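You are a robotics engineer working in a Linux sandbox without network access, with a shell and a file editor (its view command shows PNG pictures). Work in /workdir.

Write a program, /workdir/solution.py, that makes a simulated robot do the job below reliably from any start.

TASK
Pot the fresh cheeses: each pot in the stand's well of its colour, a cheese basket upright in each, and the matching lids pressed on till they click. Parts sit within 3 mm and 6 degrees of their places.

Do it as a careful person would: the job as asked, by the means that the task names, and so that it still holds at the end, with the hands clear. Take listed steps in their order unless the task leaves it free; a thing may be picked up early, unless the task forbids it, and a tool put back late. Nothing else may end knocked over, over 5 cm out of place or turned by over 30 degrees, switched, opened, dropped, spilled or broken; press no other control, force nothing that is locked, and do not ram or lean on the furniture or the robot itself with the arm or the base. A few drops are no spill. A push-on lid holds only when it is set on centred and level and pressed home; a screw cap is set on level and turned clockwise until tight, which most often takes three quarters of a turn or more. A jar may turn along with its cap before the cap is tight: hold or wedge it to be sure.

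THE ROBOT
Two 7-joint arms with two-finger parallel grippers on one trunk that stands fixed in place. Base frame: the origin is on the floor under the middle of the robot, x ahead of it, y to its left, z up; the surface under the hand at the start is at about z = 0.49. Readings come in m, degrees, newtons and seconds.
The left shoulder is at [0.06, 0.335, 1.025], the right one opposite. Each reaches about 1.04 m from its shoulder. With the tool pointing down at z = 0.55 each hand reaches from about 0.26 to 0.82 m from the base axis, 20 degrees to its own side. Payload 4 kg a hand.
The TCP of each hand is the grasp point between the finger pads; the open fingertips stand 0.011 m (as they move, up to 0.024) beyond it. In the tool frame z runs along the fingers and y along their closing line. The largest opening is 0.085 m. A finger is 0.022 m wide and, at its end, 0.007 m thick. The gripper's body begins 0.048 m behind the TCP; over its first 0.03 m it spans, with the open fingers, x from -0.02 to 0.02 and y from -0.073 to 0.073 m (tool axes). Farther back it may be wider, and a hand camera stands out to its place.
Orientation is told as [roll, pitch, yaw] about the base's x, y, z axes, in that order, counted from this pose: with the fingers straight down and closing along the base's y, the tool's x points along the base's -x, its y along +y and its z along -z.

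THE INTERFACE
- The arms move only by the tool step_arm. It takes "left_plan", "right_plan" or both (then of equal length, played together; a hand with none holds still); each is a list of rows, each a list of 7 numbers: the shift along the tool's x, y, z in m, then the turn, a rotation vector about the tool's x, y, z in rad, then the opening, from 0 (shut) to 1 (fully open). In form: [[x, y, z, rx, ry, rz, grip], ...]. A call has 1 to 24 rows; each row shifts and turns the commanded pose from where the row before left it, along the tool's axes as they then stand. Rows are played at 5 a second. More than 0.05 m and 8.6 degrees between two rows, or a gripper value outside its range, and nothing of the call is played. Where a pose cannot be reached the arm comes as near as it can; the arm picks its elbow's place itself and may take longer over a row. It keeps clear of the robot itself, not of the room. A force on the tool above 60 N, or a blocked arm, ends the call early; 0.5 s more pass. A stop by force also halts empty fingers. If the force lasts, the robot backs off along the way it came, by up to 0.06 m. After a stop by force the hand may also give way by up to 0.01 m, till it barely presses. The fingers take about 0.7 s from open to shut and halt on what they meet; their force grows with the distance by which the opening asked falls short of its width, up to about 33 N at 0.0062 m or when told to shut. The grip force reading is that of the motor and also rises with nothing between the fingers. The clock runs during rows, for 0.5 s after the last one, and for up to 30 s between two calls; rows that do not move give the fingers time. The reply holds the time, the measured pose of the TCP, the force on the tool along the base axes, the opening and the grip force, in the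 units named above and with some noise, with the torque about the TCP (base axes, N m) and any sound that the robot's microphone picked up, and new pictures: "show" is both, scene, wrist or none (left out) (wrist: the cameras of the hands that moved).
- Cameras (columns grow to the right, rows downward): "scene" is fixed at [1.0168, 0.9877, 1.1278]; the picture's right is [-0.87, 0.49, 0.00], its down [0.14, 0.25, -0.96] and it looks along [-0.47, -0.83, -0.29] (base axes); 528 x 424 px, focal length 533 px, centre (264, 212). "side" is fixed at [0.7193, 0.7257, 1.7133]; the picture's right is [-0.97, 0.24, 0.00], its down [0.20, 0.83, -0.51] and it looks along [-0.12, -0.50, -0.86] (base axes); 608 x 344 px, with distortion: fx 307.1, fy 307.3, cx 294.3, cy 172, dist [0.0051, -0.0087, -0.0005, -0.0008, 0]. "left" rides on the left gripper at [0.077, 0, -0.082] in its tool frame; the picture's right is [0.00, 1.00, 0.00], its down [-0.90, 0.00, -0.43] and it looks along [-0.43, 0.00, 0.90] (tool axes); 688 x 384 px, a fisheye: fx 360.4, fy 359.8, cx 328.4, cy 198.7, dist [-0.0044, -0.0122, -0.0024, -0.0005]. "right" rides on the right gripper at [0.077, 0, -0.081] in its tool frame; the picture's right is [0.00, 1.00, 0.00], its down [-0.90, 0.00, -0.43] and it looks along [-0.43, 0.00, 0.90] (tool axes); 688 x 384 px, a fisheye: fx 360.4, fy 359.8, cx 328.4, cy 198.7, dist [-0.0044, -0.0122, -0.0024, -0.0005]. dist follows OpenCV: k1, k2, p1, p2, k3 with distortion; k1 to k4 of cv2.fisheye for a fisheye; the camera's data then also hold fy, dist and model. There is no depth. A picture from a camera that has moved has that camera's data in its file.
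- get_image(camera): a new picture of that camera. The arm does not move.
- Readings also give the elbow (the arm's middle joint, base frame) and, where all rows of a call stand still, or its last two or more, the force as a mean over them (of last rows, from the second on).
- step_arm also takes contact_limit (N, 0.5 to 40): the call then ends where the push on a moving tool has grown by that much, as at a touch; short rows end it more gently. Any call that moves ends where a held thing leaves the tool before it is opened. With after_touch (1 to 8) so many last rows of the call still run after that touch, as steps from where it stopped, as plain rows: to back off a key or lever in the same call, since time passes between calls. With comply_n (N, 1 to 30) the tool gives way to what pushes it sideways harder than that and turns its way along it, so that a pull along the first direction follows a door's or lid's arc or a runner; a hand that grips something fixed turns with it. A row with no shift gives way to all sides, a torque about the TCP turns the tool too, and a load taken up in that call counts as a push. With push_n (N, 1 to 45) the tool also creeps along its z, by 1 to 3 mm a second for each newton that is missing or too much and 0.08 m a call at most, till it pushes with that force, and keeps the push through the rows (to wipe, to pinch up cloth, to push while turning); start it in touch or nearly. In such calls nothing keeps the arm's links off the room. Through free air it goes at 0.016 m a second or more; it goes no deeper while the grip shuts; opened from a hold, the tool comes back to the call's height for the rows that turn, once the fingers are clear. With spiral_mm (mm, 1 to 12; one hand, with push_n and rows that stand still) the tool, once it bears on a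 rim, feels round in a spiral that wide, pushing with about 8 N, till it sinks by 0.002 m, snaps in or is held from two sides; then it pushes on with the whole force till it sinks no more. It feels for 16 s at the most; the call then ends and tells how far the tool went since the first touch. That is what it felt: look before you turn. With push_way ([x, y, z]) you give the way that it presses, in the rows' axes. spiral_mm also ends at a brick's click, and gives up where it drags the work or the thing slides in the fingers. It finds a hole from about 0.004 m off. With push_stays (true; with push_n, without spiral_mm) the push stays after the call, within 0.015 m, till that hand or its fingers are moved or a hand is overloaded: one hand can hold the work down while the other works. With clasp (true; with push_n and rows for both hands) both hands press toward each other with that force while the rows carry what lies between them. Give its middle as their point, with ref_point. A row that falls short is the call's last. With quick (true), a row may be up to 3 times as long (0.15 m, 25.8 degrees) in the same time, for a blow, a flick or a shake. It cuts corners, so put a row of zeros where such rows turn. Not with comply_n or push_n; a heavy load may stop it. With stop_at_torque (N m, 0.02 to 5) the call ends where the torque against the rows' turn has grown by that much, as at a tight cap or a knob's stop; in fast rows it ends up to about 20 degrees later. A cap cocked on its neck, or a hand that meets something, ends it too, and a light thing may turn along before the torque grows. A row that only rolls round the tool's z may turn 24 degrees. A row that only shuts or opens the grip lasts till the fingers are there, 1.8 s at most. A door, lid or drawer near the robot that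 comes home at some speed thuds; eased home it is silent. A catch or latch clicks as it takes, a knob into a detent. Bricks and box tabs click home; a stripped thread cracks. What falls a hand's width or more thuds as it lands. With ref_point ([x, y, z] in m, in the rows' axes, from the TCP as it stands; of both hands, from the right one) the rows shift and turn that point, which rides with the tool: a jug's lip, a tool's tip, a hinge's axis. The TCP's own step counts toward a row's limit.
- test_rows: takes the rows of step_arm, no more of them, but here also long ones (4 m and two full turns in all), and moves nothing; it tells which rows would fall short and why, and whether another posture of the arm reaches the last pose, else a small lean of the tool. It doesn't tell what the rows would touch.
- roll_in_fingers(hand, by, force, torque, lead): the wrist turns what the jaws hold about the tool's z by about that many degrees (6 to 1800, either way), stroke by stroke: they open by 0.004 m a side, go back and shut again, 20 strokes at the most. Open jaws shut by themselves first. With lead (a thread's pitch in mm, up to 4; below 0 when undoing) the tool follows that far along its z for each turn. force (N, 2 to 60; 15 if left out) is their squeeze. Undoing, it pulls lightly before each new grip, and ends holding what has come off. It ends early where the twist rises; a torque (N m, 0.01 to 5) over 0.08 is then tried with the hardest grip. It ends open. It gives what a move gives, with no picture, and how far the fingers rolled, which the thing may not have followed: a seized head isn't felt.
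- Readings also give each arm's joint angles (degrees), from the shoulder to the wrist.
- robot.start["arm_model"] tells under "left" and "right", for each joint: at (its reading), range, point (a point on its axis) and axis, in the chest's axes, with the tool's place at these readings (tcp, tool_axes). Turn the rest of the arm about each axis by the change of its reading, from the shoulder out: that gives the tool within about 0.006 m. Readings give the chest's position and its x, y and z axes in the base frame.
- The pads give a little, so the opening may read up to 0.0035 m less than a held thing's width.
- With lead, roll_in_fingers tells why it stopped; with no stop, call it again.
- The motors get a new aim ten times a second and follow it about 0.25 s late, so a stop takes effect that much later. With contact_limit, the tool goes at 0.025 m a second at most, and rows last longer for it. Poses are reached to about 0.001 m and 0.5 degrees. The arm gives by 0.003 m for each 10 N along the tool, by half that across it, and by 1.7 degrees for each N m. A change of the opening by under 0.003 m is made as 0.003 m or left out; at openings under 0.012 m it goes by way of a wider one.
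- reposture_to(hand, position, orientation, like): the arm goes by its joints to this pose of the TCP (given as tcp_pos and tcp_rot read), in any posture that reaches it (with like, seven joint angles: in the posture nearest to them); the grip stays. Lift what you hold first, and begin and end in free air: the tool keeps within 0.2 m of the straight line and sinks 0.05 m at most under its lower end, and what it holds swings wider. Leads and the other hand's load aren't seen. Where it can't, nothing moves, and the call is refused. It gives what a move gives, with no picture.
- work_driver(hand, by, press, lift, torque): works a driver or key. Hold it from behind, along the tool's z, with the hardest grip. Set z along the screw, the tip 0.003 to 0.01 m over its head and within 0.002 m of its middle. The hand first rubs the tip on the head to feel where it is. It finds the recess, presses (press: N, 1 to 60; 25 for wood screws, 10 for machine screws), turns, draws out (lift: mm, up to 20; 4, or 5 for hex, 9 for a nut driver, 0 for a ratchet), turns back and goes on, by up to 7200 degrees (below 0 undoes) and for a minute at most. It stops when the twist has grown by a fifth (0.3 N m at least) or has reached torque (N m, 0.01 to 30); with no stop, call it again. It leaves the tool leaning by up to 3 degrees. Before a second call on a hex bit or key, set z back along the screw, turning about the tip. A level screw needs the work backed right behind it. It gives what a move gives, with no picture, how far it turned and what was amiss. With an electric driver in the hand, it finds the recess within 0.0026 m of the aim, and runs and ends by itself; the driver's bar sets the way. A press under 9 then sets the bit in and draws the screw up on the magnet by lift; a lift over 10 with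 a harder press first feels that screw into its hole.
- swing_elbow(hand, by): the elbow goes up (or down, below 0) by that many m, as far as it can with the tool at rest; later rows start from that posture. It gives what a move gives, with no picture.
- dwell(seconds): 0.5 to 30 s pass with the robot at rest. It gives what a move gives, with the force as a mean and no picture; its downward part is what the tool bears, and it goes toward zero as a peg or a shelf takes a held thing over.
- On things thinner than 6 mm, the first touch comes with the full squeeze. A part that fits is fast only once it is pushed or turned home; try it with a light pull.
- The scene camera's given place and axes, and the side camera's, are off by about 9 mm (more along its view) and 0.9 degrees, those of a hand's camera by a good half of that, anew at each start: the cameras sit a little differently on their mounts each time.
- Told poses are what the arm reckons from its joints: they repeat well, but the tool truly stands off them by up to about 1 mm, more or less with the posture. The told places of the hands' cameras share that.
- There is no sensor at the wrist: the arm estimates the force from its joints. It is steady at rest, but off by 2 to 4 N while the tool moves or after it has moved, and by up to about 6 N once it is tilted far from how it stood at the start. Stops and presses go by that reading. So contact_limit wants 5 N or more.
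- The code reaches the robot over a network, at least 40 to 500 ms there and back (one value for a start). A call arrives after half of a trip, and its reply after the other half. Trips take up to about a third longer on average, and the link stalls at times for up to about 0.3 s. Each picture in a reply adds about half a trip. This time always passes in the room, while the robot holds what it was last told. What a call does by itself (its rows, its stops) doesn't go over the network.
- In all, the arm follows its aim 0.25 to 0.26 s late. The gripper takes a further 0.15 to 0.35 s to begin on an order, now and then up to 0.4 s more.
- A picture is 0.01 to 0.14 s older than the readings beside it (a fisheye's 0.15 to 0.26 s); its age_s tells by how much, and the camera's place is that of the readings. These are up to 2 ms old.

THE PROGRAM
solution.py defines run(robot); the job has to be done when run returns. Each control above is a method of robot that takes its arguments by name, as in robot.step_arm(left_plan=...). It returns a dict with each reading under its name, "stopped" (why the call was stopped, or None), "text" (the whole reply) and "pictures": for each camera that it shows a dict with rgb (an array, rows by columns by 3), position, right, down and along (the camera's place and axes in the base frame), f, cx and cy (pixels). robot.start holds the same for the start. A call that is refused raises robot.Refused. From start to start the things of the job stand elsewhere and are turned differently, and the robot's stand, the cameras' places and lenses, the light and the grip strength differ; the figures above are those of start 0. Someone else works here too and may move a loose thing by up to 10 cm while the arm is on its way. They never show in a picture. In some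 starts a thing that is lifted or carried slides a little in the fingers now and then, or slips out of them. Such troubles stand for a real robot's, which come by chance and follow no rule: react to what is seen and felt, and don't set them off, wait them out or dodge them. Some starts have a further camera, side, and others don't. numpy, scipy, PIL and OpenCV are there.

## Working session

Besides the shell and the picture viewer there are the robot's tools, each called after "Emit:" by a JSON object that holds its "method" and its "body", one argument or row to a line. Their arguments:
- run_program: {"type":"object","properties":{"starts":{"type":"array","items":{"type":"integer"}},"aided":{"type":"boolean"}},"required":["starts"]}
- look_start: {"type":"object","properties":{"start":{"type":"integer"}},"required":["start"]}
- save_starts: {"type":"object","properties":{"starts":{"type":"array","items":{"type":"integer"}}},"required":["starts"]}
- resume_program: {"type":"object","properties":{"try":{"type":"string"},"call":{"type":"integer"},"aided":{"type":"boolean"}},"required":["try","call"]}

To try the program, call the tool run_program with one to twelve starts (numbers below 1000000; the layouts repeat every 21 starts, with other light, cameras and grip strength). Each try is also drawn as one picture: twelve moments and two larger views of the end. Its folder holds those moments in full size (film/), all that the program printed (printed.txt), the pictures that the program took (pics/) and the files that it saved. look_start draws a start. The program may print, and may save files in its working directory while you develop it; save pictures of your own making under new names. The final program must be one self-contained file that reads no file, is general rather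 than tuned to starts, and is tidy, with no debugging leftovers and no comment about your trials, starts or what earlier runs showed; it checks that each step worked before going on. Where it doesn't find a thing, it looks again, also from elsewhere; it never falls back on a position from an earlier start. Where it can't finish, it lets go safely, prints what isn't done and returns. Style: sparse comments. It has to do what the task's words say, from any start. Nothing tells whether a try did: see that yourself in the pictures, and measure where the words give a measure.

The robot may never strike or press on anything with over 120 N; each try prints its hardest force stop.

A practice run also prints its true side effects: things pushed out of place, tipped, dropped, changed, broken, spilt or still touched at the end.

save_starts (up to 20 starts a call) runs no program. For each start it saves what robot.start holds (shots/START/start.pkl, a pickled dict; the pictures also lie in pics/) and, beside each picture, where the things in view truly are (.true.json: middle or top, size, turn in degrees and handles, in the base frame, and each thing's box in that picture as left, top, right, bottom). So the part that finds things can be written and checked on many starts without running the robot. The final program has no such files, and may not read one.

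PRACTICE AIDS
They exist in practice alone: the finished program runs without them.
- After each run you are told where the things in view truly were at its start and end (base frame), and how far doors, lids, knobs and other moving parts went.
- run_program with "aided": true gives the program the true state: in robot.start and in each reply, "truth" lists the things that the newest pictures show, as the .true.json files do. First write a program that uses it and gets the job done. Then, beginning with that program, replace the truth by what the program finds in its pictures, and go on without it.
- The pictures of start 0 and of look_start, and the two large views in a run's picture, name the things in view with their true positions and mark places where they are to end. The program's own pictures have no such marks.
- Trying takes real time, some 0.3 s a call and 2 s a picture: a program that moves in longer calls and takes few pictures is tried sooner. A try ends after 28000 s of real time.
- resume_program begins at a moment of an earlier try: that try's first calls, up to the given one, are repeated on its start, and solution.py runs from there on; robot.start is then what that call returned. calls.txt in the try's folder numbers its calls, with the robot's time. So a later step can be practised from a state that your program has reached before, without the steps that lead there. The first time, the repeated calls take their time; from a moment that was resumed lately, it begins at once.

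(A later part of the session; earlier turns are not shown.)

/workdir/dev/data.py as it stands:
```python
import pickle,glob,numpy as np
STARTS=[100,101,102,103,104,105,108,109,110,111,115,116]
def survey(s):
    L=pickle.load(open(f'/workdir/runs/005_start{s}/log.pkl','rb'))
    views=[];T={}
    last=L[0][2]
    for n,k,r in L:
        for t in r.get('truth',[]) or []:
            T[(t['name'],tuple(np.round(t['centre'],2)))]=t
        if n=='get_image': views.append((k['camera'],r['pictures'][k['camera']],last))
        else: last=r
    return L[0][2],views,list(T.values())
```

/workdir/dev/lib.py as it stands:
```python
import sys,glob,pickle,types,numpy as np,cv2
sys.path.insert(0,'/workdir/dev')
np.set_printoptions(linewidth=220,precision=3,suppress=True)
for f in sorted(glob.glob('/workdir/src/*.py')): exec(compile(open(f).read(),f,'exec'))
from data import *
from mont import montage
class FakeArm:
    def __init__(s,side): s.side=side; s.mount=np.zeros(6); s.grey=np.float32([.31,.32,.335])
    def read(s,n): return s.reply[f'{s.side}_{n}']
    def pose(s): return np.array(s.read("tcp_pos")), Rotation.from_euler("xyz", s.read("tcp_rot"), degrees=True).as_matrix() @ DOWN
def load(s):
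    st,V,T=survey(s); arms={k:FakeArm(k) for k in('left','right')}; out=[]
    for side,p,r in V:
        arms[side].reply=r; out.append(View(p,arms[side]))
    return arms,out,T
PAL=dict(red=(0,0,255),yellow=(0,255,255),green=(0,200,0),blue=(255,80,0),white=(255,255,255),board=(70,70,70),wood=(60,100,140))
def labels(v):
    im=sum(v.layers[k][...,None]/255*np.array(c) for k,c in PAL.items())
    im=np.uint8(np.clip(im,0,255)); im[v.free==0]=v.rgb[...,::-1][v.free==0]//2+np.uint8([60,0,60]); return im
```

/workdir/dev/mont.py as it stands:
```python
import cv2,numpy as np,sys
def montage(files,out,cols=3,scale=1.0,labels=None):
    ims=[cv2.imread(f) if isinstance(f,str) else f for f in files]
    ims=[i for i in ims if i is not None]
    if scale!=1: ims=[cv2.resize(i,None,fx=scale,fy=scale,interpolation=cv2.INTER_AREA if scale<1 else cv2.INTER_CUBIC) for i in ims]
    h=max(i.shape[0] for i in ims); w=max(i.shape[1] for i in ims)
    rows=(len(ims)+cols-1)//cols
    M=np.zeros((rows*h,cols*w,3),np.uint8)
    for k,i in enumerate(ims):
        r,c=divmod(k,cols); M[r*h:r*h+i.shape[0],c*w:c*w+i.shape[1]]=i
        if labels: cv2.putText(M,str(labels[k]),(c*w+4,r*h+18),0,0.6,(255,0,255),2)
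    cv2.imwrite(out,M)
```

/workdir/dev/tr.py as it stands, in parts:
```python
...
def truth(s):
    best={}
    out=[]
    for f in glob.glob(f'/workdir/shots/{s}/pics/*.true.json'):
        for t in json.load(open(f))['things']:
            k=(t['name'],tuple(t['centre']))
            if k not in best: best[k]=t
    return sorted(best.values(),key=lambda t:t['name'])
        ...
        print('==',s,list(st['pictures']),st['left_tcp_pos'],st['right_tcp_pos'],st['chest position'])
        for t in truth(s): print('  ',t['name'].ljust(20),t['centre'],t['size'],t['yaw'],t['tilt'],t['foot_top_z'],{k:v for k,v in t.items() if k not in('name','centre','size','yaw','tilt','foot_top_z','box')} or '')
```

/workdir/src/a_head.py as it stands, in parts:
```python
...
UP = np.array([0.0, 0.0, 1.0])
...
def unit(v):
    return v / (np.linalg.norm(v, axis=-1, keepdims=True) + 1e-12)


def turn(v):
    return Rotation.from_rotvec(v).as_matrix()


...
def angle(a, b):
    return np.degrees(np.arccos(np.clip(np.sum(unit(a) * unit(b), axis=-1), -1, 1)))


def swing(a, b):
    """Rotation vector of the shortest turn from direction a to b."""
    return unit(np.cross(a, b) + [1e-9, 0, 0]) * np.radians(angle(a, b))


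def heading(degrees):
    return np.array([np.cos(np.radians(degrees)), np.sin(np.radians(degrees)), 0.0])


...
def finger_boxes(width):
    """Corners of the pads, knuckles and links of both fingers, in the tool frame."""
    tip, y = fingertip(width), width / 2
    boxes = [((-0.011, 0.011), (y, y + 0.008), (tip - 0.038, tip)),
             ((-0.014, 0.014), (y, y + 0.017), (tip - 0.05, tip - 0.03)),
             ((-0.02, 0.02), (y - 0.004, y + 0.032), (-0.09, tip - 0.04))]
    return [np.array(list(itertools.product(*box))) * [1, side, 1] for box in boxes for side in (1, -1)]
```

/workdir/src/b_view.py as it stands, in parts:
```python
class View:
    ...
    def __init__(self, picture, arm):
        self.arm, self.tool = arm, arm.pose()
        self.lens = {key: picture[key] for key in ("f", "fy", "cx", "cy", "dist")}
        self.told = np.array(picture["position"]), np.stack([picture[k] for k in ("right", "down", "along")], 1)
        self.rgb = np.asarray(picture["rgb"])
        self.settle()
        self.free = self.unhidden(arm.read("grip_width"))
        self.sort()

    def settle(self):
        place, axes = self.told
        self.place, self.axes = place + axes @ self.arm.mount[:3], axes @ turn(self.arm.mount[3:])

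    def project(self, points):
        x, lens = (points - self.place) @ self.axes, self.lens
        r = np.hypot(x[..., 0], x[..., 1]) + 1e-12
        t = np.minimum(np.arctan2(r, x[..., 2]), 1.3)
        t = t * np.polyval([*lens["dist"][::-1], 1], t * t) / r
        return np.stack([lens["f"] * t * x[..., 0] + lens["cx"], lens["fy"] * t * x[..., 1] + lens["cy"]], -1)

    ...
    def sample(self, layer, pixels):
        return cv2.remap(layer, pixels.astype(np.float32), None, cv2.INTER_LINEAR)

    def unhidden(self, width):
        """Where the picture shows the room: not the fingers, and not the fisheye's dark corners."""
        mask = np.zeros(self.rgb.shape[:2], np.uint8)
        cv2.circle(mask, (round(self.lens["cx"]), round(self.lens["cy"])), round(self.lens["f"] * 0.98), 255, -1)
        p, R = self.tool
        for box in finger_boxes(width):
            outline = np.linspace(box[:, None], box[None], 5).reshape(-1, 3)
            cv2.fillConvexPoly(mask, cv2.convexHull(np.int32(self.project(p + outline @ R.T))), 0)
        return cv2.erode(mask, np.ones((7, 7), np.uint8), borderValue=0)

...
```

View /workdir/v/a.png

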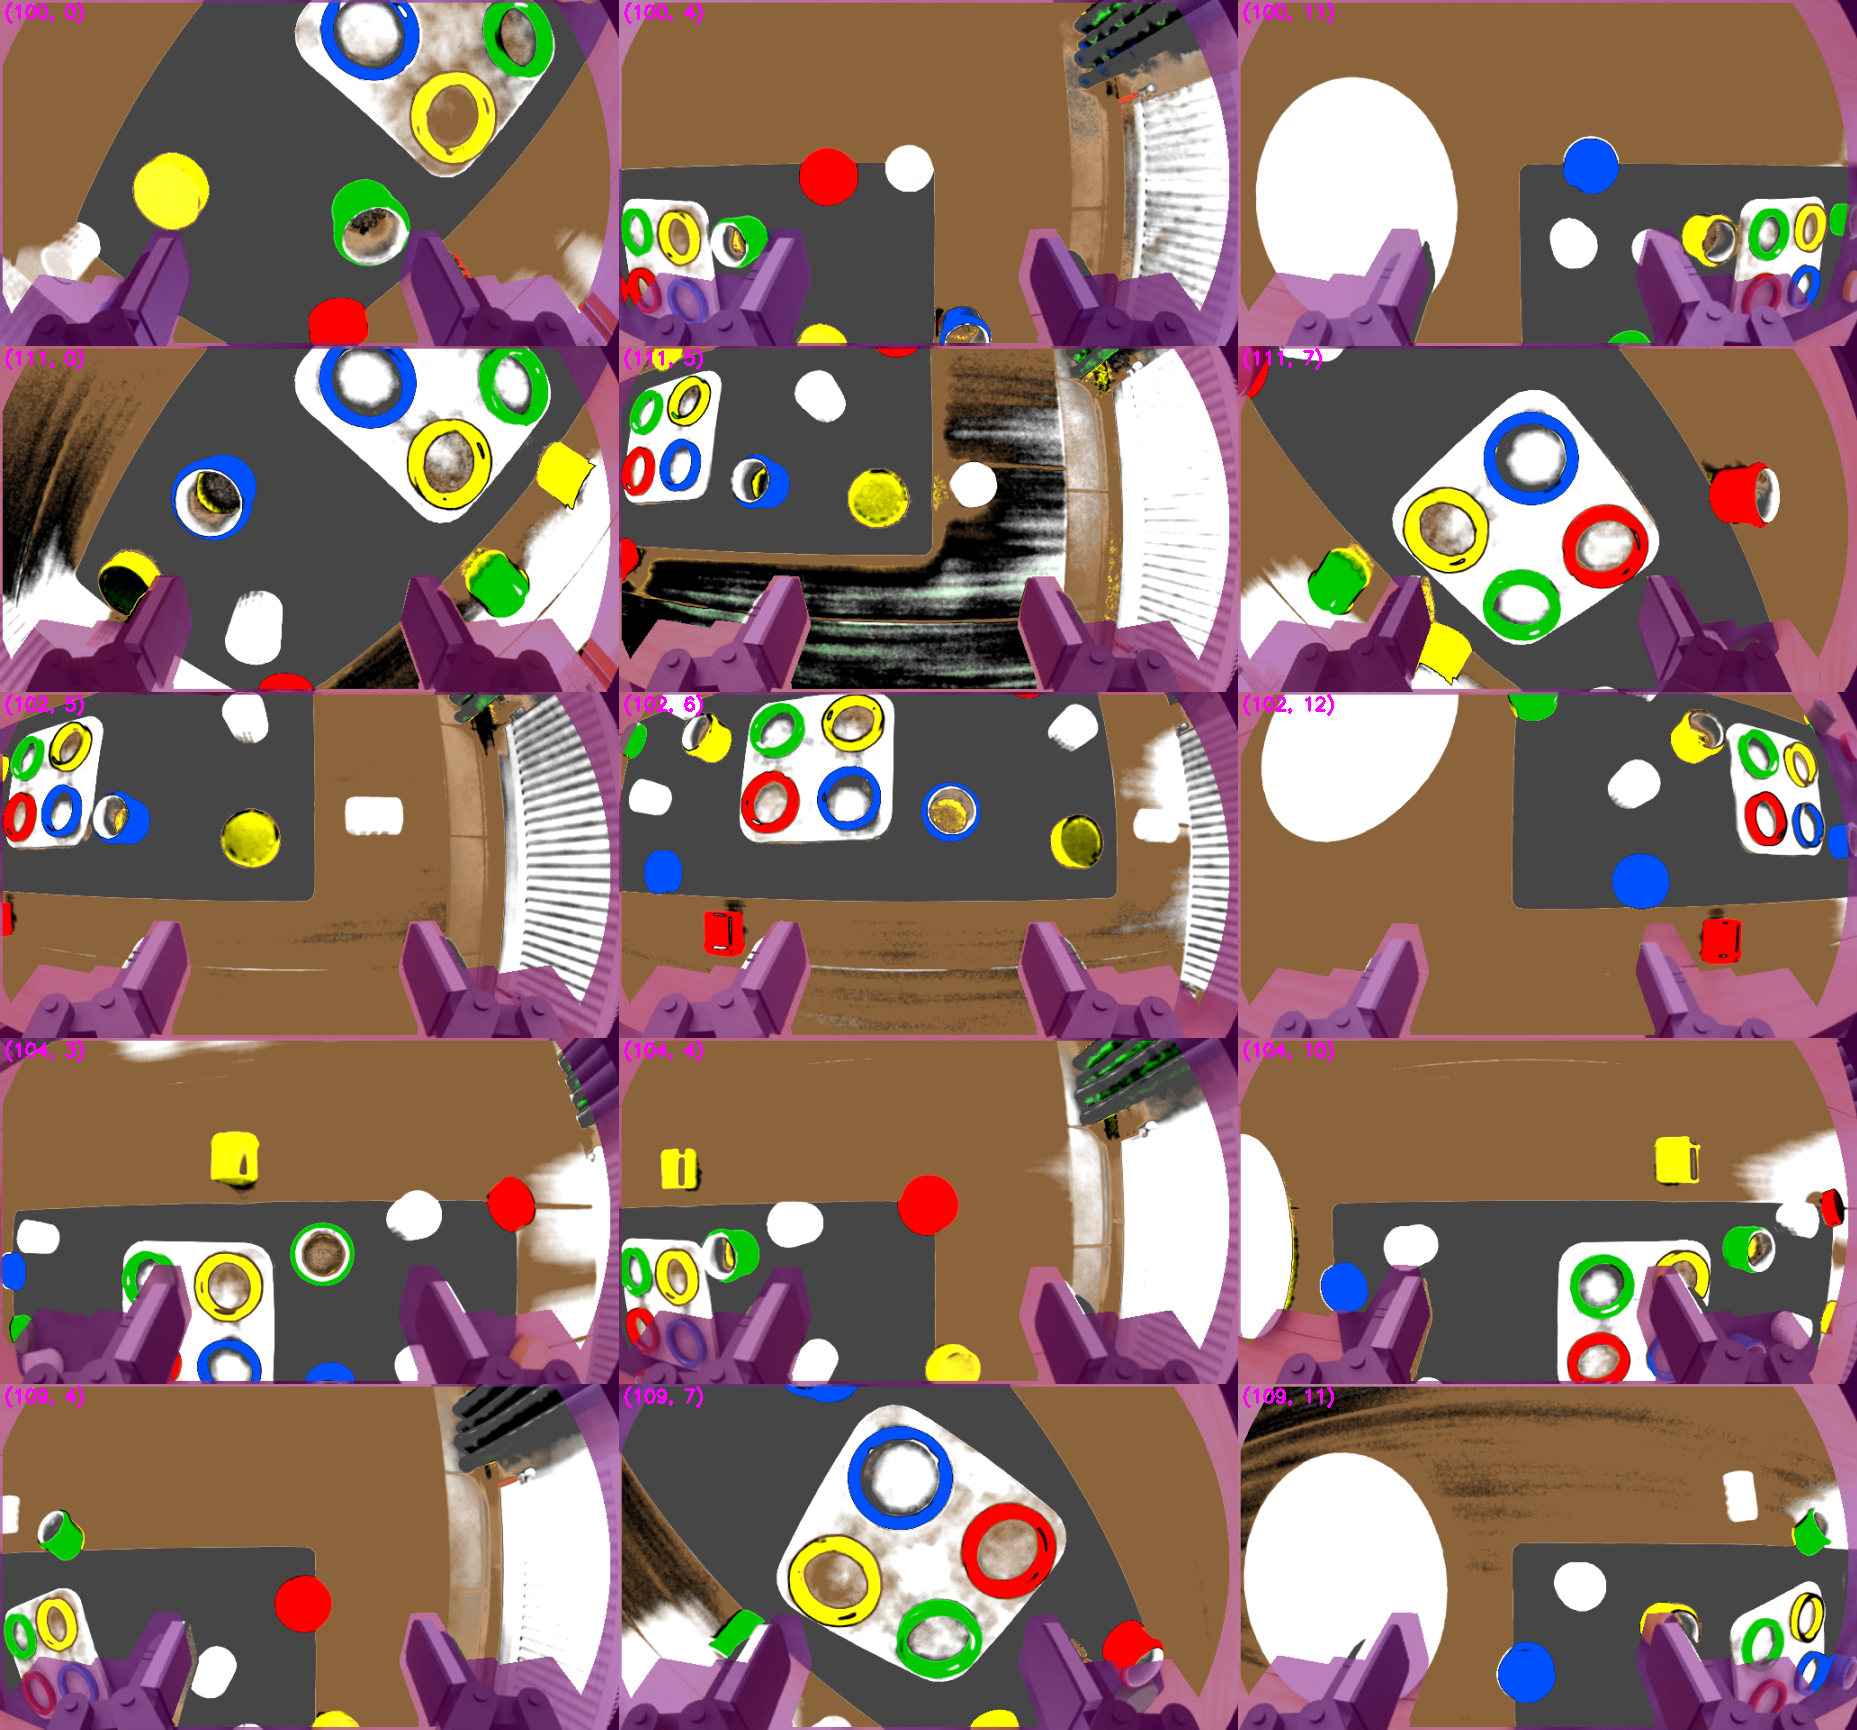

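```bash
cd /workdir; cat > src/c_shape.py <<'E'


class Shape:
    """A solid of revolution, given by its outline (radius, height) in mm, with its middle as the origin."""

    def __init__(self, outline, lining=None):
        outline = np.array(outline, float) / 1000
        self.radius, self.height = outline.max(0)
        self.outline = outline - [0, self.height / 2]
        self.lining = lining and lining / 1000
        self.normals = unit(np.diff(outline, axis=0)[:, ::-1] * [1, -1])
        self.solid = np.zeros((400, 200), np.uint8)
        cv2.fillPoly(self.solid, [np.int32(np.round(self.outline * 5000 + [0, 200]))], 1)

    def contains(self, points):
        r = np.minimum(np.hypot(points[..., 0], points[..., 1]) * 5000 + 0.5, 199)
        return self.solid[np.clip(points[..., 2] * 5000 + 200.5, 0, 399).astype(int), r.astype(int)] > 0

    def contour(self, eye):
        """Points of the silhouette seen from the eye, and the outward direction at each."""
        (r, h), (nr, nh) = self.outline.T, self.normals.T
        bearing, off = np.arctan2(eye[1], eye[0]), np.hypot(eye[0], eye[1])
        phi = np.linspace(0, 2 * np.pi, 48, endpoint=False)
        rest = nh * (eye[2] - h[:-1]) - nr * r[:-1]
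        facing = nr[:, None] * off * np.cos(phi) + rest[:, None] > 0
        corner, at = np.nonzero(facing[:-1] != facing[1:])
        spots = [np.column_stack([self.outline[corner + 1], phi[at], self.normals[corner] + self.normals[corner + 1],
                                  np.ones(len(at))])]
        for i in np.nonzero(np.abs(rest) < np.abs(nr) * off)[0]:
            count = round(np.linalg.norm(self.outline[i + 1] - self.outline[i]) / 0.003)
            limb = np.arccos(-rest[i] / (nr[i] * off))
            spots += [[[*self.outline[i] + (self.outline[i + 1] - self.outline[i]) * (k + 0.5) / count, side, *self.normals[i], 0]]
                      for k in range(count) for side in (limb, -limb)]
        outer = sum(map(len, spots))
        if self.lining and eye[2] > self.height / 2 + 0.3 * off:
            spots.append([[self.lining, self.height / 2, a, -1, 0, 1] for a in phi])
        r, h, phi, nr, nh, rim = np.concatenate(spots).T[..., None]
        radial = np.hstack([np.cos(phi + bearing), np.sin(phi + bearing), 0 * phi])
        points, normal, circular = r * radial + h * UP, nr * radial + nh * UP, np.cross(UP, radial)
        ray = unit(points - eye)
        out = unit(np.cross(np.where(rim > 0, circular, np.cross(normal, circular)), ray))
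        out *= np.sign(np.sum(out * normal, 1, keepdims=True))
        beside = (points + 0.0005 * out)[:, None] + ray[:, None] * np.linspace(-0.07, 0.07, 71)[:, None]
        keep = ~self.contains(beside).any(1) | (np.arange(len(points)) >= outer)
        return points[keep], out[keep]


SHAPES = {
    "pot": Shape([(0, 0), (24, 0), (26, 2), (26, 38), (29, 40), (29, 43), (25.5, 45), (25.5, 50), (0, 50)], lining=24.5),
    "basket": Shape([(0, 0), (18, 0), (22, 7), (22, 58), (0, 58)]),
    "lid": Shape([(0, 0), (29.5, 0), (29.5, 21), (27.5, 23), (0, 23)]),
    "well": Shape([(26.5, 0), (35, 0), (35, 13), (34, 14), (28.5, 14), (26.5, 12), (26.5, 0)]),
}
RESTING = np.diag([0.02, 0.02, 0, 0, 0, 0.4])
LEVEL = np.diag([0.02, 0.02, 0.02, 0, 0, 0])
FREE = np.diag([0.02, 0.02, 0.01, 0.25, 0.25, 0.25])


class Thing:
    def __init__(self, kind, colour, centre, axis=UP):
        self.kind, self.colour, self.shape = kind, colour, SHAPES[kind]
        self.centre, self.axis = np.array(centre, float), np.array(axis, float)

    def __str__(self):
        return self.kind if self.kind == "basket" else f"{self.colour} {self.kind}"

    def copy(self):
        return Thing(self.kind, self.colour, self.centre, self.axis)

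    def point(self, height):
        return self.centre + self.axis * (height - self.shape.height / 2)

    def distance(self, points):
        """Signed distance from the cylinder that encloses the thing."""
        offset = points - self.centre
        along = offset @ self.axis
        across = np.sqrt(np.maximum(np.sum(offset * offset, -1) - along ** 2, 0)) - self.shape.radius
        along = np.abs(along) - self.shape.height / 2
        return np.hypot(np.maximum(across, 0), np.maximum(along, 0)) + np.minimum(np.maximum(across, along), 0)

    def contour(self, view, others=()):
        """The part of the silhouette that this view shows."""
        frame = turn(swing(UP, self.axis))
        points, out = self.shape.contour((view.place - self.centre) @ frame)
        points, out = self.centre + points @ frame.T, out @ frame.T
        shown = view.sample(view.free, view.project(points[None]))[0] == 255
        sight = unit(view.place - self.centre)
        for other in others:
            offset = other.centre - self.centre
            if other is not self and other.kind != "well" and np.linalg.norm(np.cross(offset, sight)) < 0.08:
                reach = np.linspace(-0.04, 0.04, 11) + offset @ sight
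                path = points[:, None] + unit(view.place - points)[:, None] * np.maximum(reach, 0.004)[:, None]
                shown &= other.distance(path).min(1) > 0.0005
        return points[shown], out[shown]

    def edges(self, view, reach, others=()):
        """For each point of the silhouette: how far out the picture has its edge, and how surely."""
        points, out = self.contour(view, others)
        if len(points) < 8:
            return points[:0], out[:0], np.zeros(0), np.zeros(0)
        step = 0.6 * np.linalg.norm(view.place - self.centre) / view.lens["f"]
        count = int(reach / step) + 3
        offsets = np.arange(-count - 7, count + 8) * step
        middle, ahead = view.project(np.stack([points, points + out * 0.001]))
        pixels = middle[:, None] + (ahead - middle)[:, None] * offsets[:, None] / 0.001
        rgb = view.sample(view.rgb, pixels).astype(np.float32)
        member = view.sample(view.layers[self.colour], pixels).astype(np.float32) / 255
        slope = np.linalg.norm(rgb[:, 8:-6] + rgb[:, 9:-5] - rgb[:, 6:-8] - rgb[:, 5:-9], axis=2) / 2
        near = cv2.blur(member, (5, 1))
        clear = cv2.erode(view.sample(view.free, pixels), np.ones((1, 7), np.uint8))[:, 7:-7] == 255
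        merit = slope / (slope + 25) * (0.1 + 0.9 * near[:, 3:-11]) * (1 - 0.9 * near[:, 11:-3]) * clear
        merit[:, 1:-1] *= (slope[:, 1:-1] >= slope[:, :-2]) & (slope[:, 1:-1] >= slope[:, 2:])
        best = 1 + np.argmax((merit / (1 + (offsets[7:-7] / reach) ** 2))[:, 1:-1], 1)
        rows = np.arange(len(points))
        before, peak, after = (slope[rows, best + k] for k in (-1, 0, 1))
        fine = np.clip((after - before) / (2 * (2 * peak - before - after) + 1e-6), -0.5, 0.5)
        return points, out, offsets[7 + best] + fine * step, merit[rows, best]


def fit(groups, views, reaches, freedom, others=(), arms=()):
    """Move rigid groups of things, and the camera mounts of the arms, till the silhouettes lie on the edges."""
    size = 6 * (len(groups) + len(arms))
    slack = np.repeat([0.004, 0.008], 3)
    total = np.concatenate([np.zeros(6 * len(groups)), *(arm.mount / slack for arm in arms)])
    for reach in reaches:
        pivots = [np.mean([thing.centre for thing in group], 0) for group in groups]
        lines, gaps, weights = [np.zeros((0, size))], [np.zeros(0)], [np.zeros(0)]
        for view, (i, group) in itertools.product(views, enumerate(groups)):
            for thing in group:
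                if angle(thing.centre - view.place, view.axes[:, 2]) > 58:
                    continue
                points, out, gap, merit = thing.edges(view, reach, others)
                line = np.zeros((len(gap), size))
                line[:, 6 * i:6 * i + 6] = np.hstack([out, np.cross(points - pivots[i], out)]) @ freedom
                if view.arm in arms:
                    at = 6 * (len(groups) + arms.index(view.arm))
                    line[:, at:at + 6] = -np.hstack([out @ view.axes, np.cross(points - view.place, out) @ view.axes]) * slack
                noise = 0.0003 + 0.003 * np.linalg.norm(thing.centre - view.place) + 0.2 * reach
                lines.append(line), gaps.append(gap), weights.append(merit ** 2 / noise ** 2)
        lines, gaps, weights = map(np.concatenate, (lines, gaps, weights))
        step = np.zeros(size)
        for scale in (1.0, 0.5, 0.3, 0.3):
            weighted = lines.T * weights / (1 + ((gaps - lines @ step) / (scale * reach)) ** 2) ** 2
            step = np.linalg.solve(weighted @ lines + np.eye(size), weighted @ gaps - total)
        total += step
        for group, pivot, move in zip(groups, pivots, step.reshape(-1, 6) @ freedom.T):
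            for thing in group:
                thing.centre = pivot + move[:3] + turn(move[3:]) @ (thing.centre - pivot)
                thing.axis = turn(move[3:]) @ thing.axis
        for arm, mount in zip(arms, total.reshape(-1, 6)[len(groups):]):
            arm.mount = mount * slack
        for view in views if arms else ():
            view.settle()
E
python3 - <<'E'
import re
s=open('/workdir/src/b_view.py').read()
s=s.replace('''        self.settle()
        self.free = self.unhidden(arm.read("grip_width"))
''','''        self.width = arm.read("grip_width")
        self.settle()
''').replace('''axes @ turn(self.arm.mount[3:])
''','''axes @ turn(self.arm.mount[3:])
        self.free = self.unhidden()
''').replace("def unhidden(self, width)","def unhidden(self)").replace("finger_boxes(width)","finger_boxes(self.width)")
open('/workdir/src/b_view.py','w').write(s)
E
cat >> dev/lib.py <<'E'
def true_things(T):
    out=[]
    st=[t for t in T if t['name']=='pot stand'][0]
    Rz=turn(UP*np.radians(st['yaw']+90)); c=np.array(st['centre']); c[2]=0.805
    for col,(dx,dy) in dict(blue=(-1,-1),red=(-1,1),yellow=(1,-1),green=(1,1)).items():
        out.append(Thing('well',col,c+Rz@[dx*0.046,dy*0.048,0]))
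    for t in T:
        n=t['name']
        if 'basket' in n: out.append(Thing('basket','white',t['centre']))
        elif n.endswith('lid'): out.append(Thing('lid',n.split()[0],t['centre']))
        elif n.endswith('pot'): out.append(Thing('pot',n.split()[0],t['centre']))
        else: continue
        out[-1].truth=t
    return out
def draw(v,things,reach=None,others=(),scale=1):
    im=cv2.resize(v.rgb[...,::-1].copy(),None,fx=scale,fy=scale,interpolation=cv2.INTER_CUBIC)
    P=lambda X:np.int32(np.round(((v.project(X)+.5)*scale-.5)))
    for t in things:
        if angle(t.centre-v.place,v.axes[:,2])>58: continue
        X,o=t.contour(v,others)
        for u in P(X): cv2.circle(im,tuple(map(int,u)),1,(255,0,255),-1)
        if reach:
            X,o,g,m=t.edges(v,reach,others)
            for u,k in zip(P(X+o*g[:,None]),m):
                if k>0.15: cv2.circle(im,tuple(map(int,u)),1,(255,255,0) if k>.4 else (0,0,0),-1)
    return im
E
python3 - <<'E'
exec(open('dev/lib.py').read())
import time
for s in (100,102,111):
    arms,V,T=load(s); TT=true_things(T); th=[t for t in TT if t.kind=='well' or t.truth['tilt']<2]
    c0=[t.centre.copy() for t in th]
    t0=time.time()
    fit([[t] for t in th],V,[.012,.008,.005,.003,.002,.002],LEVEL,others=th,arms=list(arms.values()))
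    print(s,round(time.time()-t0,1),[a.mount*1e3 for a in arms.values()])
    for t,c in zip(th,c0): print('  ',t,(t.centre-c)*1e3,end='')
    print()
montage([draw(V[i],th,.002,th,2) for i in (1,8)],'v/a.png',1)
E
```

```text
100 1.3 [array([-0.143, -1.076, -8.731,  1.848, -5.466,  8.947]), array([ 0.089,  2.355,  2.823,  5.178, -6.585,  6.79 ])]
   blue well [-0.556 -0.213  0.049]   red well [-0.376 -0.07  -0.055]   yellow well [-0.486 -0.391  0.271]   green well [-0.552 -0.144  0.401]   red pot [-0.345 -0.273  0.491]   basket [ 0.125 -0.714  0.969]   blue pot [-1.186  0.117  1.356]   basket [-0.836 -0.073 -0.727]   green pot [-0.709 -0.287 -0.221]   basket [-1.17   0.808  0.286]   yellow pot [-0.291 -0.523  0.553]   basket [-0.153 -0.436  0.849]   red lid [-1.089 -0.058  0.345]   blue lid [-0.518 -0.536  2.603]   green lid [ 0.06  -0.348  1.845]   yellow lid [-0.606  0.062  1.189]
102 1.1 [array([ 3.224, -4.697, -2.797, -2.594,  6.556, -7.48 ]), array([ 1.483,  1.702, -1.567, -7.964, -7.4  , -1.953])]
   blue well [ 0.283 -0.435 -0.999]   red well [ 0.261 -0.284 -1.218]   yellow well [ 0.42  -0.598 -0.802]   green well [ 0.062 -0.471 -0.848]   basket [ 0.677 -0.398 -1.063]   blue pot [ 0.236 -0.453 -1.094]   basket [ 0.397 -0.53  -0.291]   yellow pot [ 0.552 -0.397 -1.514]   basket [ 0.506 -0.685 -0.909]   red lid [ 0.027 -0.926  0.146]   blue lid [ 0.945 -0.302  0.082]   green lid [ 0.863 -0.377 -0.616]   yellow lid [ 0.278 -0.523 -0.45 ]
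111 1.0 [array([ -0.193,   0.5  , -10.186,  -5.319,  -2.229,   0.257]), array([ 1.646,  0.677, -1.471, -7.895, -4.609, -0.379])]
   blue well [ 0.606 -0.591 -1.94 ]   red well [ 0.5   -0.416 -1.94 ]   yellow well [ 0.709 -0.551 -2.035]   green well [ 0.339 -0.411 -1.928]   basket [ 0.761 -0.516 -1.744]   blue pot [ 0.655 -0.701 -1.752]   basket [ 0.58  -0.895 -0.626]   basket [ 0.807 -0.678 -1.192]   basket [ 0.748 -0.537 -1.962]   red lid [ 0.703 -0.822 -0.994]   blue lid [ 0.702 -0.637 -1.254]   green lid [ 0.866 -0.488 -0.699]   yellow lid [ 0.826 -0.492 -0.605]
```

View /workdir/v/a.png

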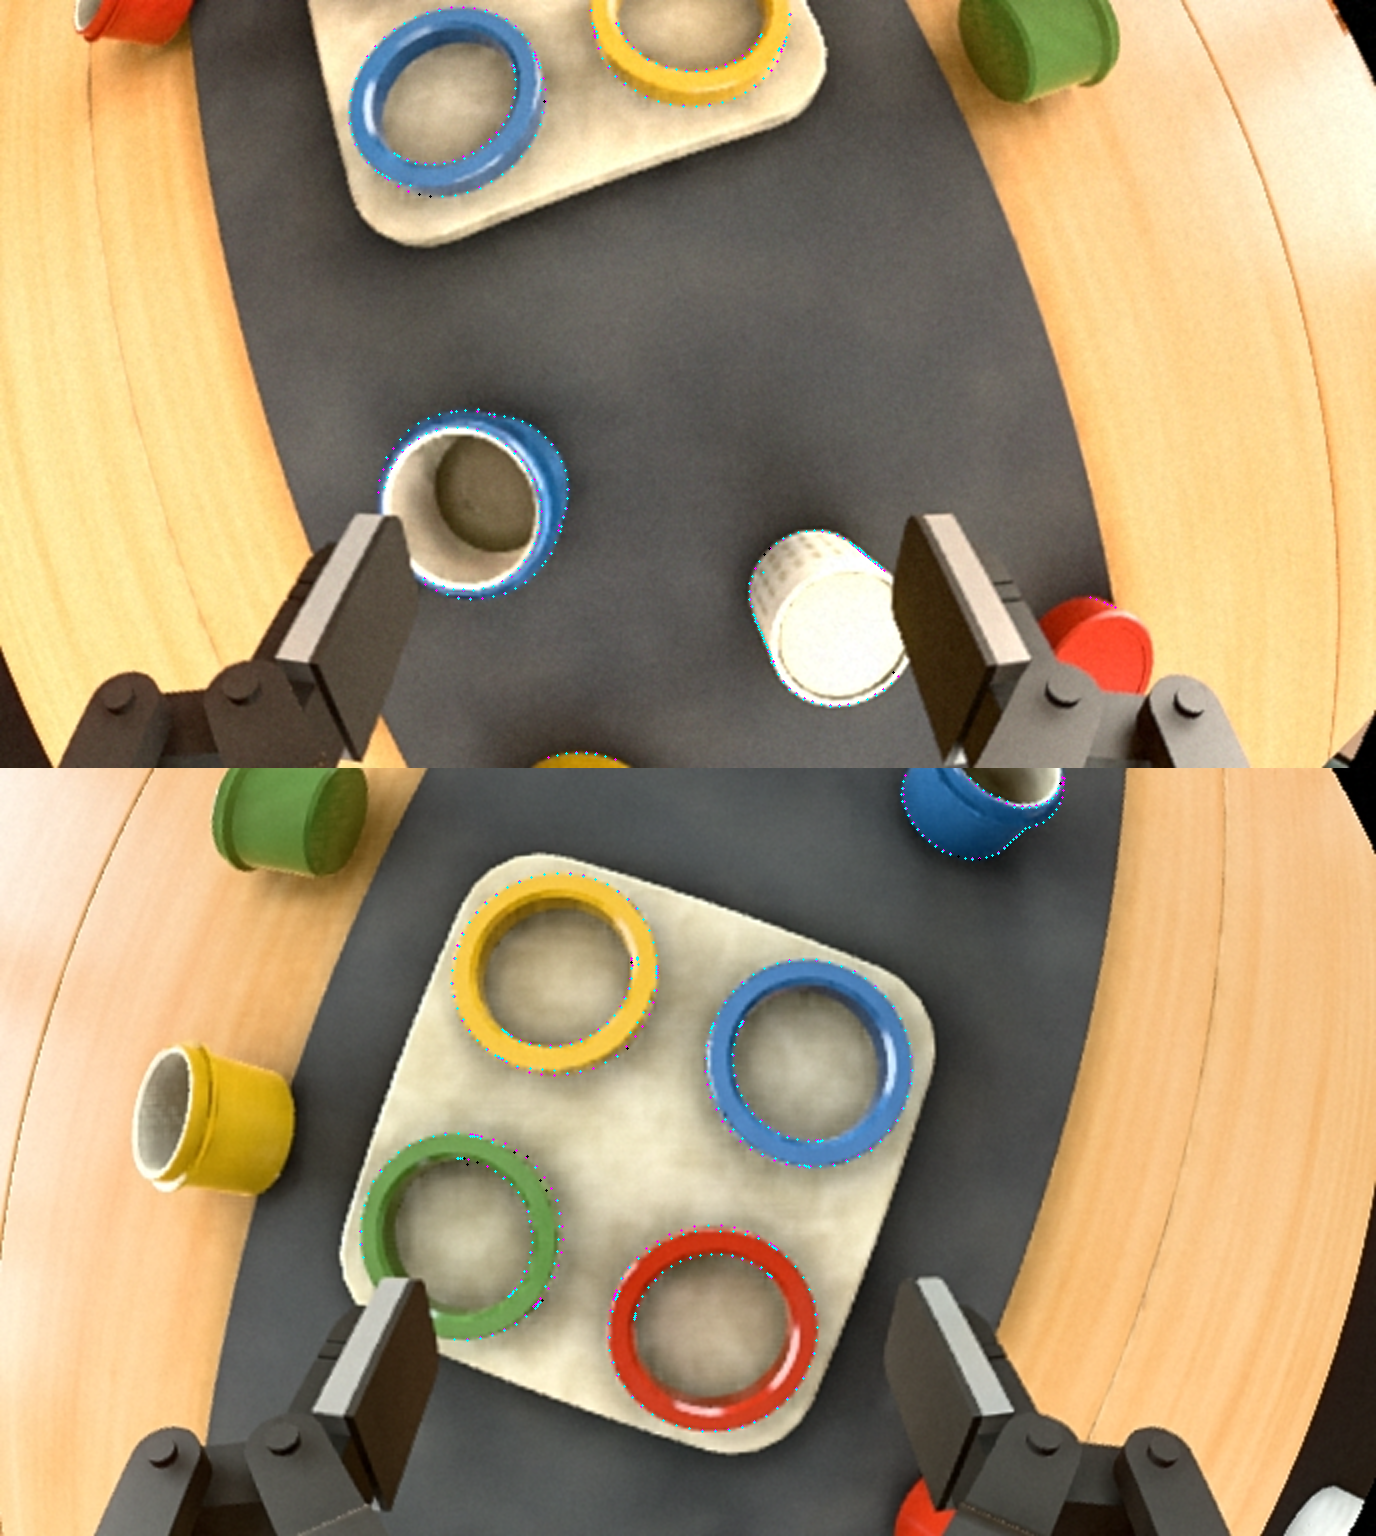

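```bash
cd /workdir; sed -i 's/"well": Shape(\[(26.5, 0), (35, 0), (35, 13), (34, 14), (28.5, 14), (26.5, 12), (26.5, 0)\])/"well": Shape([(30, 0), (35, 0), (35, 13), (34, 14), (28.5, 14), (26.5, 12), (26.5, 0), (30, 0)])/' src/c_shape.py
cat > dev/cal.py <<'E'
exec(open('/workdir/dev/lib.py').read())
def calibrated(s,rounds=(.012,.008,.005,.003,.002,.002)):
    arms,V,T=load(s); TT=true_things(T)
    th=[t for t in TT if t.kind=='well' or t.truth['tilt']<2]
    fit([[t] for t in th],V,rounds,np.diag([.0004,.0004,.0002,0,0,0]),others=th,arms=list(arms.values()))
    for t in TT:
        if t in th: continue
        best=(-1,)
        for az in range(0,360,30):
            c=t.copy(); tl=np.radians(t.truth['tilt']); c.axis=np.cos(tl)*UP+np.sin(tl)*heading(az)
            fit([[c]],V,[.008,.005,.003,.002],np.diag([.002,.002,.002,.2,.2,.2]),th)
            sc=0
            for v in V:
                if angle(c.centre-v.place,v.axes[:,2])<58:
                    _,_,g,m=c.edges(v,.002,th); sc+=np.sum(m*np.exp(-(g/.0008)**2))
            if sc>best[0]: best=sc,c
        t.centre,t.axis=best[1].centre,best[1].axis
    return arms,V,TT
def slab(v,t,half=0.04,res=0.00018):
    n=unit(v.place-t.centre); b=unit(np.cross(t.axis,n)); g=np.arange(-half,half,res)
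    a=unit(np.cross(n,b))
    X=t.centre+g[None,:,None]*b-g[:,None,None]*a
    im=cv2.remap(v.rgb[...,::-1].copy(),v.project(X).astype(np.float32),None,cv2.INTER_CUBIC)
    P,_=t.contour(v); P=v.place+(P-v.place)*(np.dot(t.centre-v.place,n)/((P-v.place)@n))[:,None]-t.centre
    for p in P: cv2.circle(im,(int((p@b+half)/res),int((half-p@a)/res)),1,(255,0,255),-1)
    return im
E
python3 - <<'E'
exec(open('dev/cal.py').read())
ims=[]
for s in (102,108,109,115):
    arms,V,TT=calibrated(s)
    for t in TT:
        if t.kind!='well' and t.truth['tilt']>10:
            print(s,t,(t.centre-t.truth['centre'])*1e3,t.truth['tilt'],round(angle(t.axis,UP),1),t.axis)
            if t.truth['tilt']>80:
                vs=sorted([v for v in V if len(t.contour(v)[0])>40 and angle(t.centre-v.place,v.axes[:,2])<45],key=lambda v:abs(angle(v.place-t.centre,t.axis)-90))
                ims+=[slab(v,t) for v in vs[:2]]
montage(ims,'v/a.png',4)
E
```

```text
102 red pot [ 0.258 -0.35  -0.424] 86 85.5 [-0.997  0.013  0.079]
102 basket [-0.038 -0.016 -0.383] 90 90.5 [ 0.022 -1.    -0.009]
102 green pot [ 0.317 -0.152  0.398] 24 22.8 [0.386 0.032 0.922]
108 basket [-0.408  0.213  0.054] 90 90.4 [-1.     0.017 -0.007]
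108 yellow lid [ 0.597  1.128 -0.506] 22 21.0 [-0.106 -0.343  0.934]
109 green pot [ 0.218 -0.389  0.166] 25 23.2 [0.394 0.015 0.919]
109 basket [ 0.426 -0.154  1.234] 90 90.4 [ 0.999  0.045 -0.007]
109 yellow lid [ 0.035 -0.193 -0.044] 15 12.3 [ 0.009 -0.212  0.977]
115 red pot [-0.042  0.545 -0.119] 86 85.2 [-0.992 -0.097  0.084]
115 green pot [-0.85   1.426 -0.667] 24 22.5 [ 0.382 -0.026  0.924]
115 basket [-0.782  1.267  0.15 ] 90 89.9 [1.    0.012 0.001]
115 yellow lid [0.321 0.914 0.148] 18 17.1 [ 0.024 -0.293  0.956]
```

View /workdir/v/a.png

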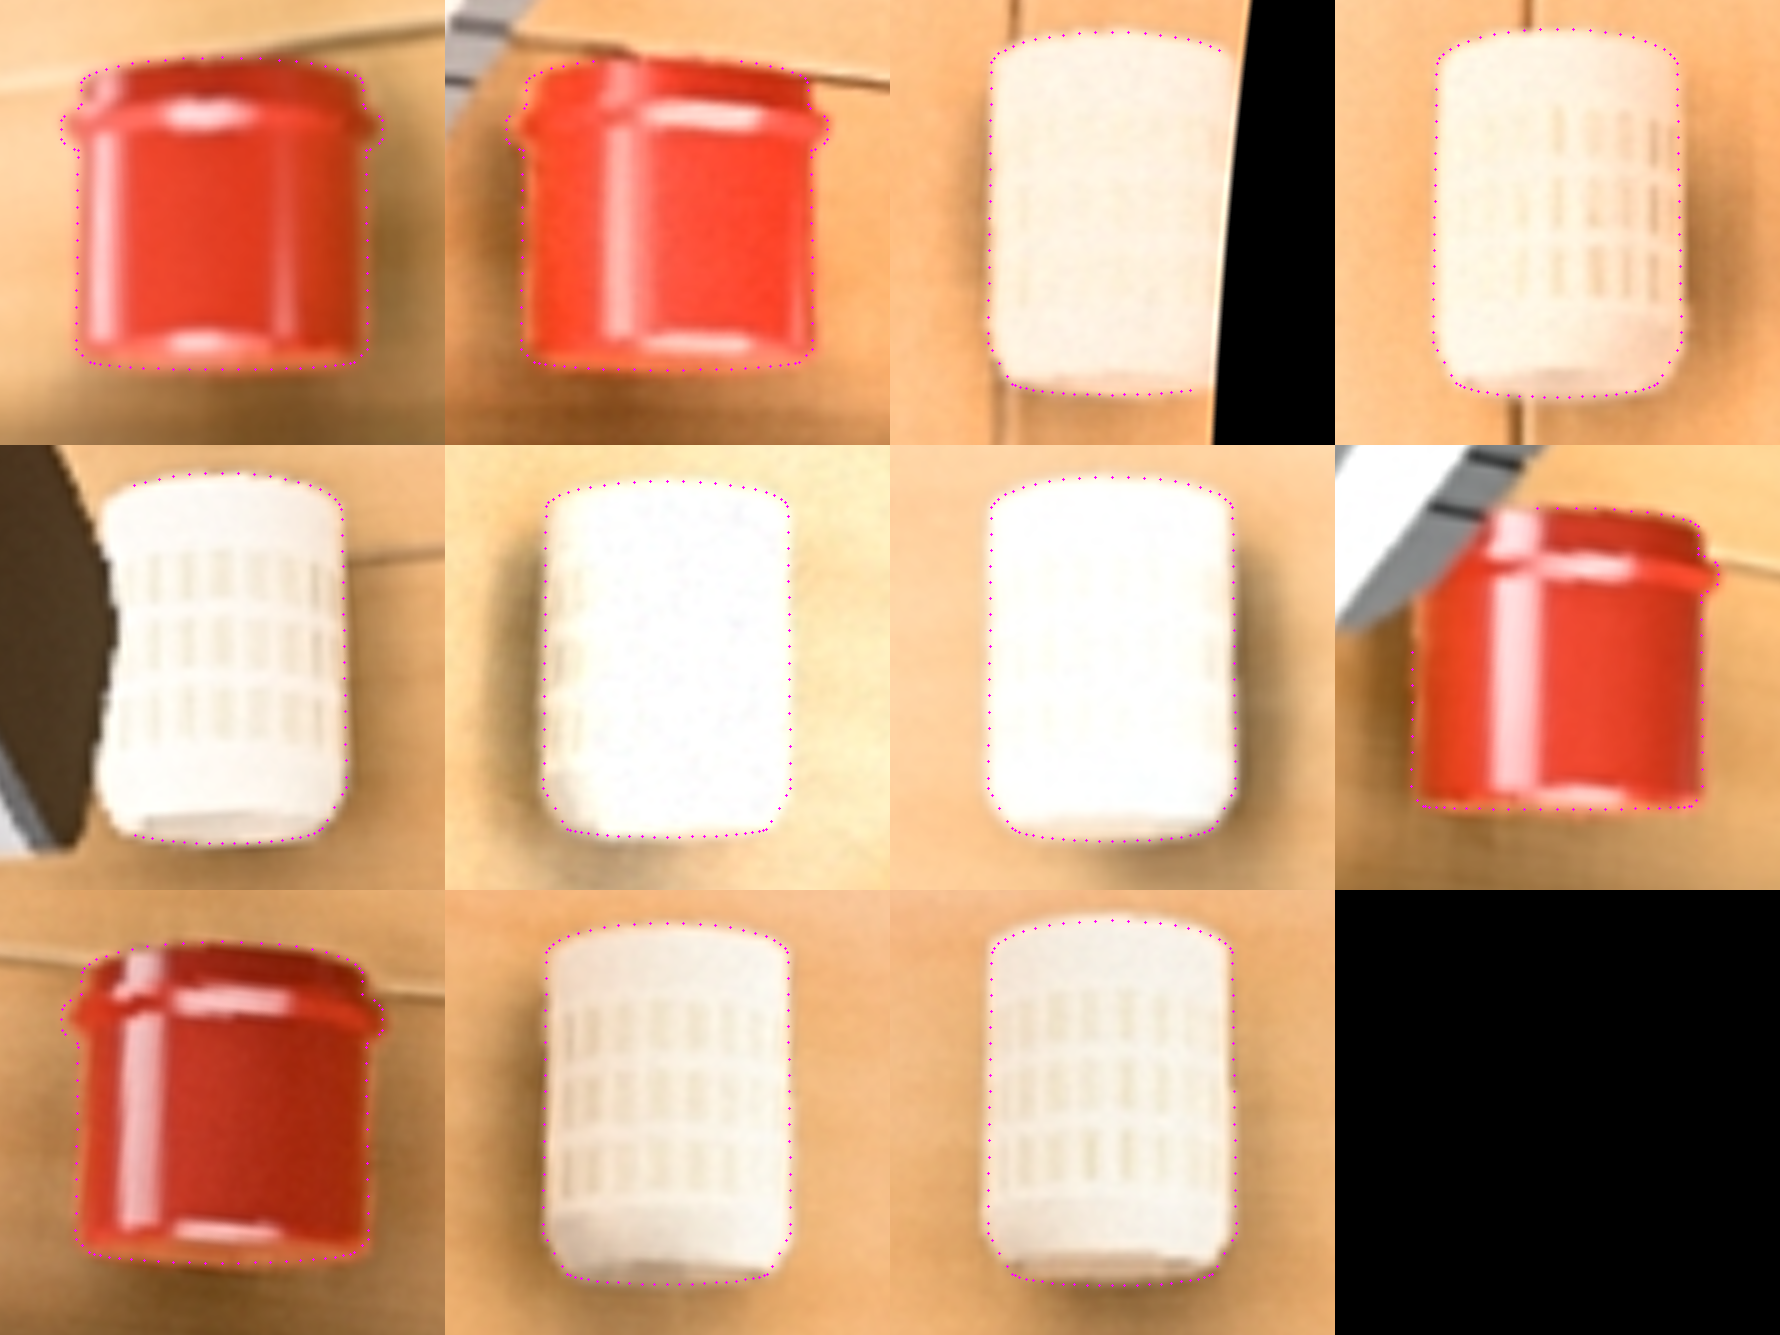

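```bash
cd /workdir; cat > dev/prof.py <<'E'
exec(open('/workdir/dev/cal.py').read())
O=dict(pot=[(0,0),(24,0),(26,2),(26,38.5),(28.5,40),(28.5,42),(25.5,43.5),(25.5,50),(0,50)],
 basket=[(0,0),(18,0),(22,7),(22,58),(0,58)],lid=[(0,0),(29.5,0),(29.5,21),(27.5,23),(0,23)],
 well=[(30,0),(35,0),(35,13),(34,14),(28.5,14),(26.5,12),(26.5,0),(30,0)])
O={k:np.array(v,float) for k,v in O.items()}; lining=24.5
sets=[]
for s in STARTS[:10]:
    arms,V,TT=calibrated(s); sets.append((arms,V,TT))
    for v in V: del v.layers['wood'],v.layers['board']
for it in range(4):
    for k in O:
        sh=Shape(O[k],lining if k=='pot' else None); H=SHAPES[k].height
        sh.outline=O[k]/1000-[0,H/2]; sh.height=H
        sh.solid[:]=0; cv2.fillPoly(sh.solid,[np.int32(np.round(sh.outline*5000+[0,200]))],1); SHAPES[k].__dict__=sh.__dict__
    rows={k:[] for k in O}; lin=[]; W=[]
    for arms,V,TT in sets:
        th=[t for t in TT if t.kind=='well' or t.truth['tilt']<2]
        fit([[t] for t in th],V,[.002,.002],np.diag([.002,.002,0,0,0,0]),others=TT,arms=list(arms.values()))
        for t in th:
            if t.kind!='well': t.centre[2]=t.truth['foot_top_z'][0]+t.shape.height/2
        w=np.array([t.centre for t in TT[:4]]); W.append([np.linalg.norm(w[a]-w[b]) for a,b in((0,1),(2,3),(0,2),(1,3))])
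        for t in TT:
            if t not in th: fit([[t]],V,[.002],FREE,TT)
            for v in V:
                if angle(t.centre-v.place,v.axes[:,2])>50: continue
                X,o,g,m=t.edges(v,.002,TT)
                d=X-t.centre; h=d@t.axis; rad=d-h[:,None]*t.axis; r=np.linalg.norm(rad,axis=1)
                orr=np.sum(o*unit(rad),1); oh=o@t.axis; P=t.shape.outline
                for a in zip(r,h,orr,oh,g,m):
                    if a[5]<.3: continue
                    if t.kind=='pot' and abs(a[0]*1e3-lining)<.01 and a[1]>0.024: lin.append(a[4]*a[2]); continue
                    e=np.diff(P,axis=0); f=np.clip(np.sum((a[:2]-P[:-1])*e,1)/np.sum(e*e,1),0,1); i=np.argmin(np.linalg.norm(P[:-1]+e*f[:,None]-a[:2],axis=1))
                    L=np.zeros((len(P),2)); L[i]+=(1-f[i])*np.array(a[2:4]); L[i+1]+=f[i]*np.array(a[2:4]); rows[t.kind].append([*L.ravel(),a[4]*1e3])
    for k in O:
        A=np.array(rows[k]); b=A[:,-1]; A=A[:,:-1]; x=np.zeros(A.shape[1])
        for _ in range(4):
            w=1/(1+((b-A@x)/0.6)**2); x=np.linalg.solve((A.T*w)@A+np.eye(len(x))*15,(A.T*w)@b)
        O[k]+=x.reshape(-1,2)
        if it==3: print(k,len(b),'mad',np.median(abs(b)).round(2),O[k].round(1).tolist())
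    lining+=np.median(lin)*1e3
print(lining,np.mean(W,0)*1e3,np.std(W,0)*1e3)
E
time python3 dev/prof.py
```

```text
pot 14250 mad 0.28 [[-0.0, 0.1], [23.9, 0.3], [26.2, 2.0], [26.2, 38.9], [29.1, 41.2], [29.1, 42.4], [25.3, 43.6], [26.8, 49.0], [0.0, 50.0]]
basket 15809 mad 0.2 [[-0.0, 0.0], [18.6, 0.5], [22.2, 6.1], [22.1, 58.3], [0.0, 58.0]]
lid 9037 mad 0.26 [[-0.0, 0.0], [29.5, -0.5], [29.7, 21.3], [27.9, 23.0], [-0.0, 23.0]]
well 42274 mad 0.29 [[30.0, -0.0], [34.2, -1.4], [34.8, 13.0], [33.7, 14.2], [28.7, 13.6], [26.4, 10.9], [27.0, -0.6], [30.0, 0.0]]
24.511264793653908 [96.068 96.116 92.085 91.909] [0.115 0.108 0.067 0.081]
real	2m10.423s
user	1m54.867s
sys	0m1.513s
```

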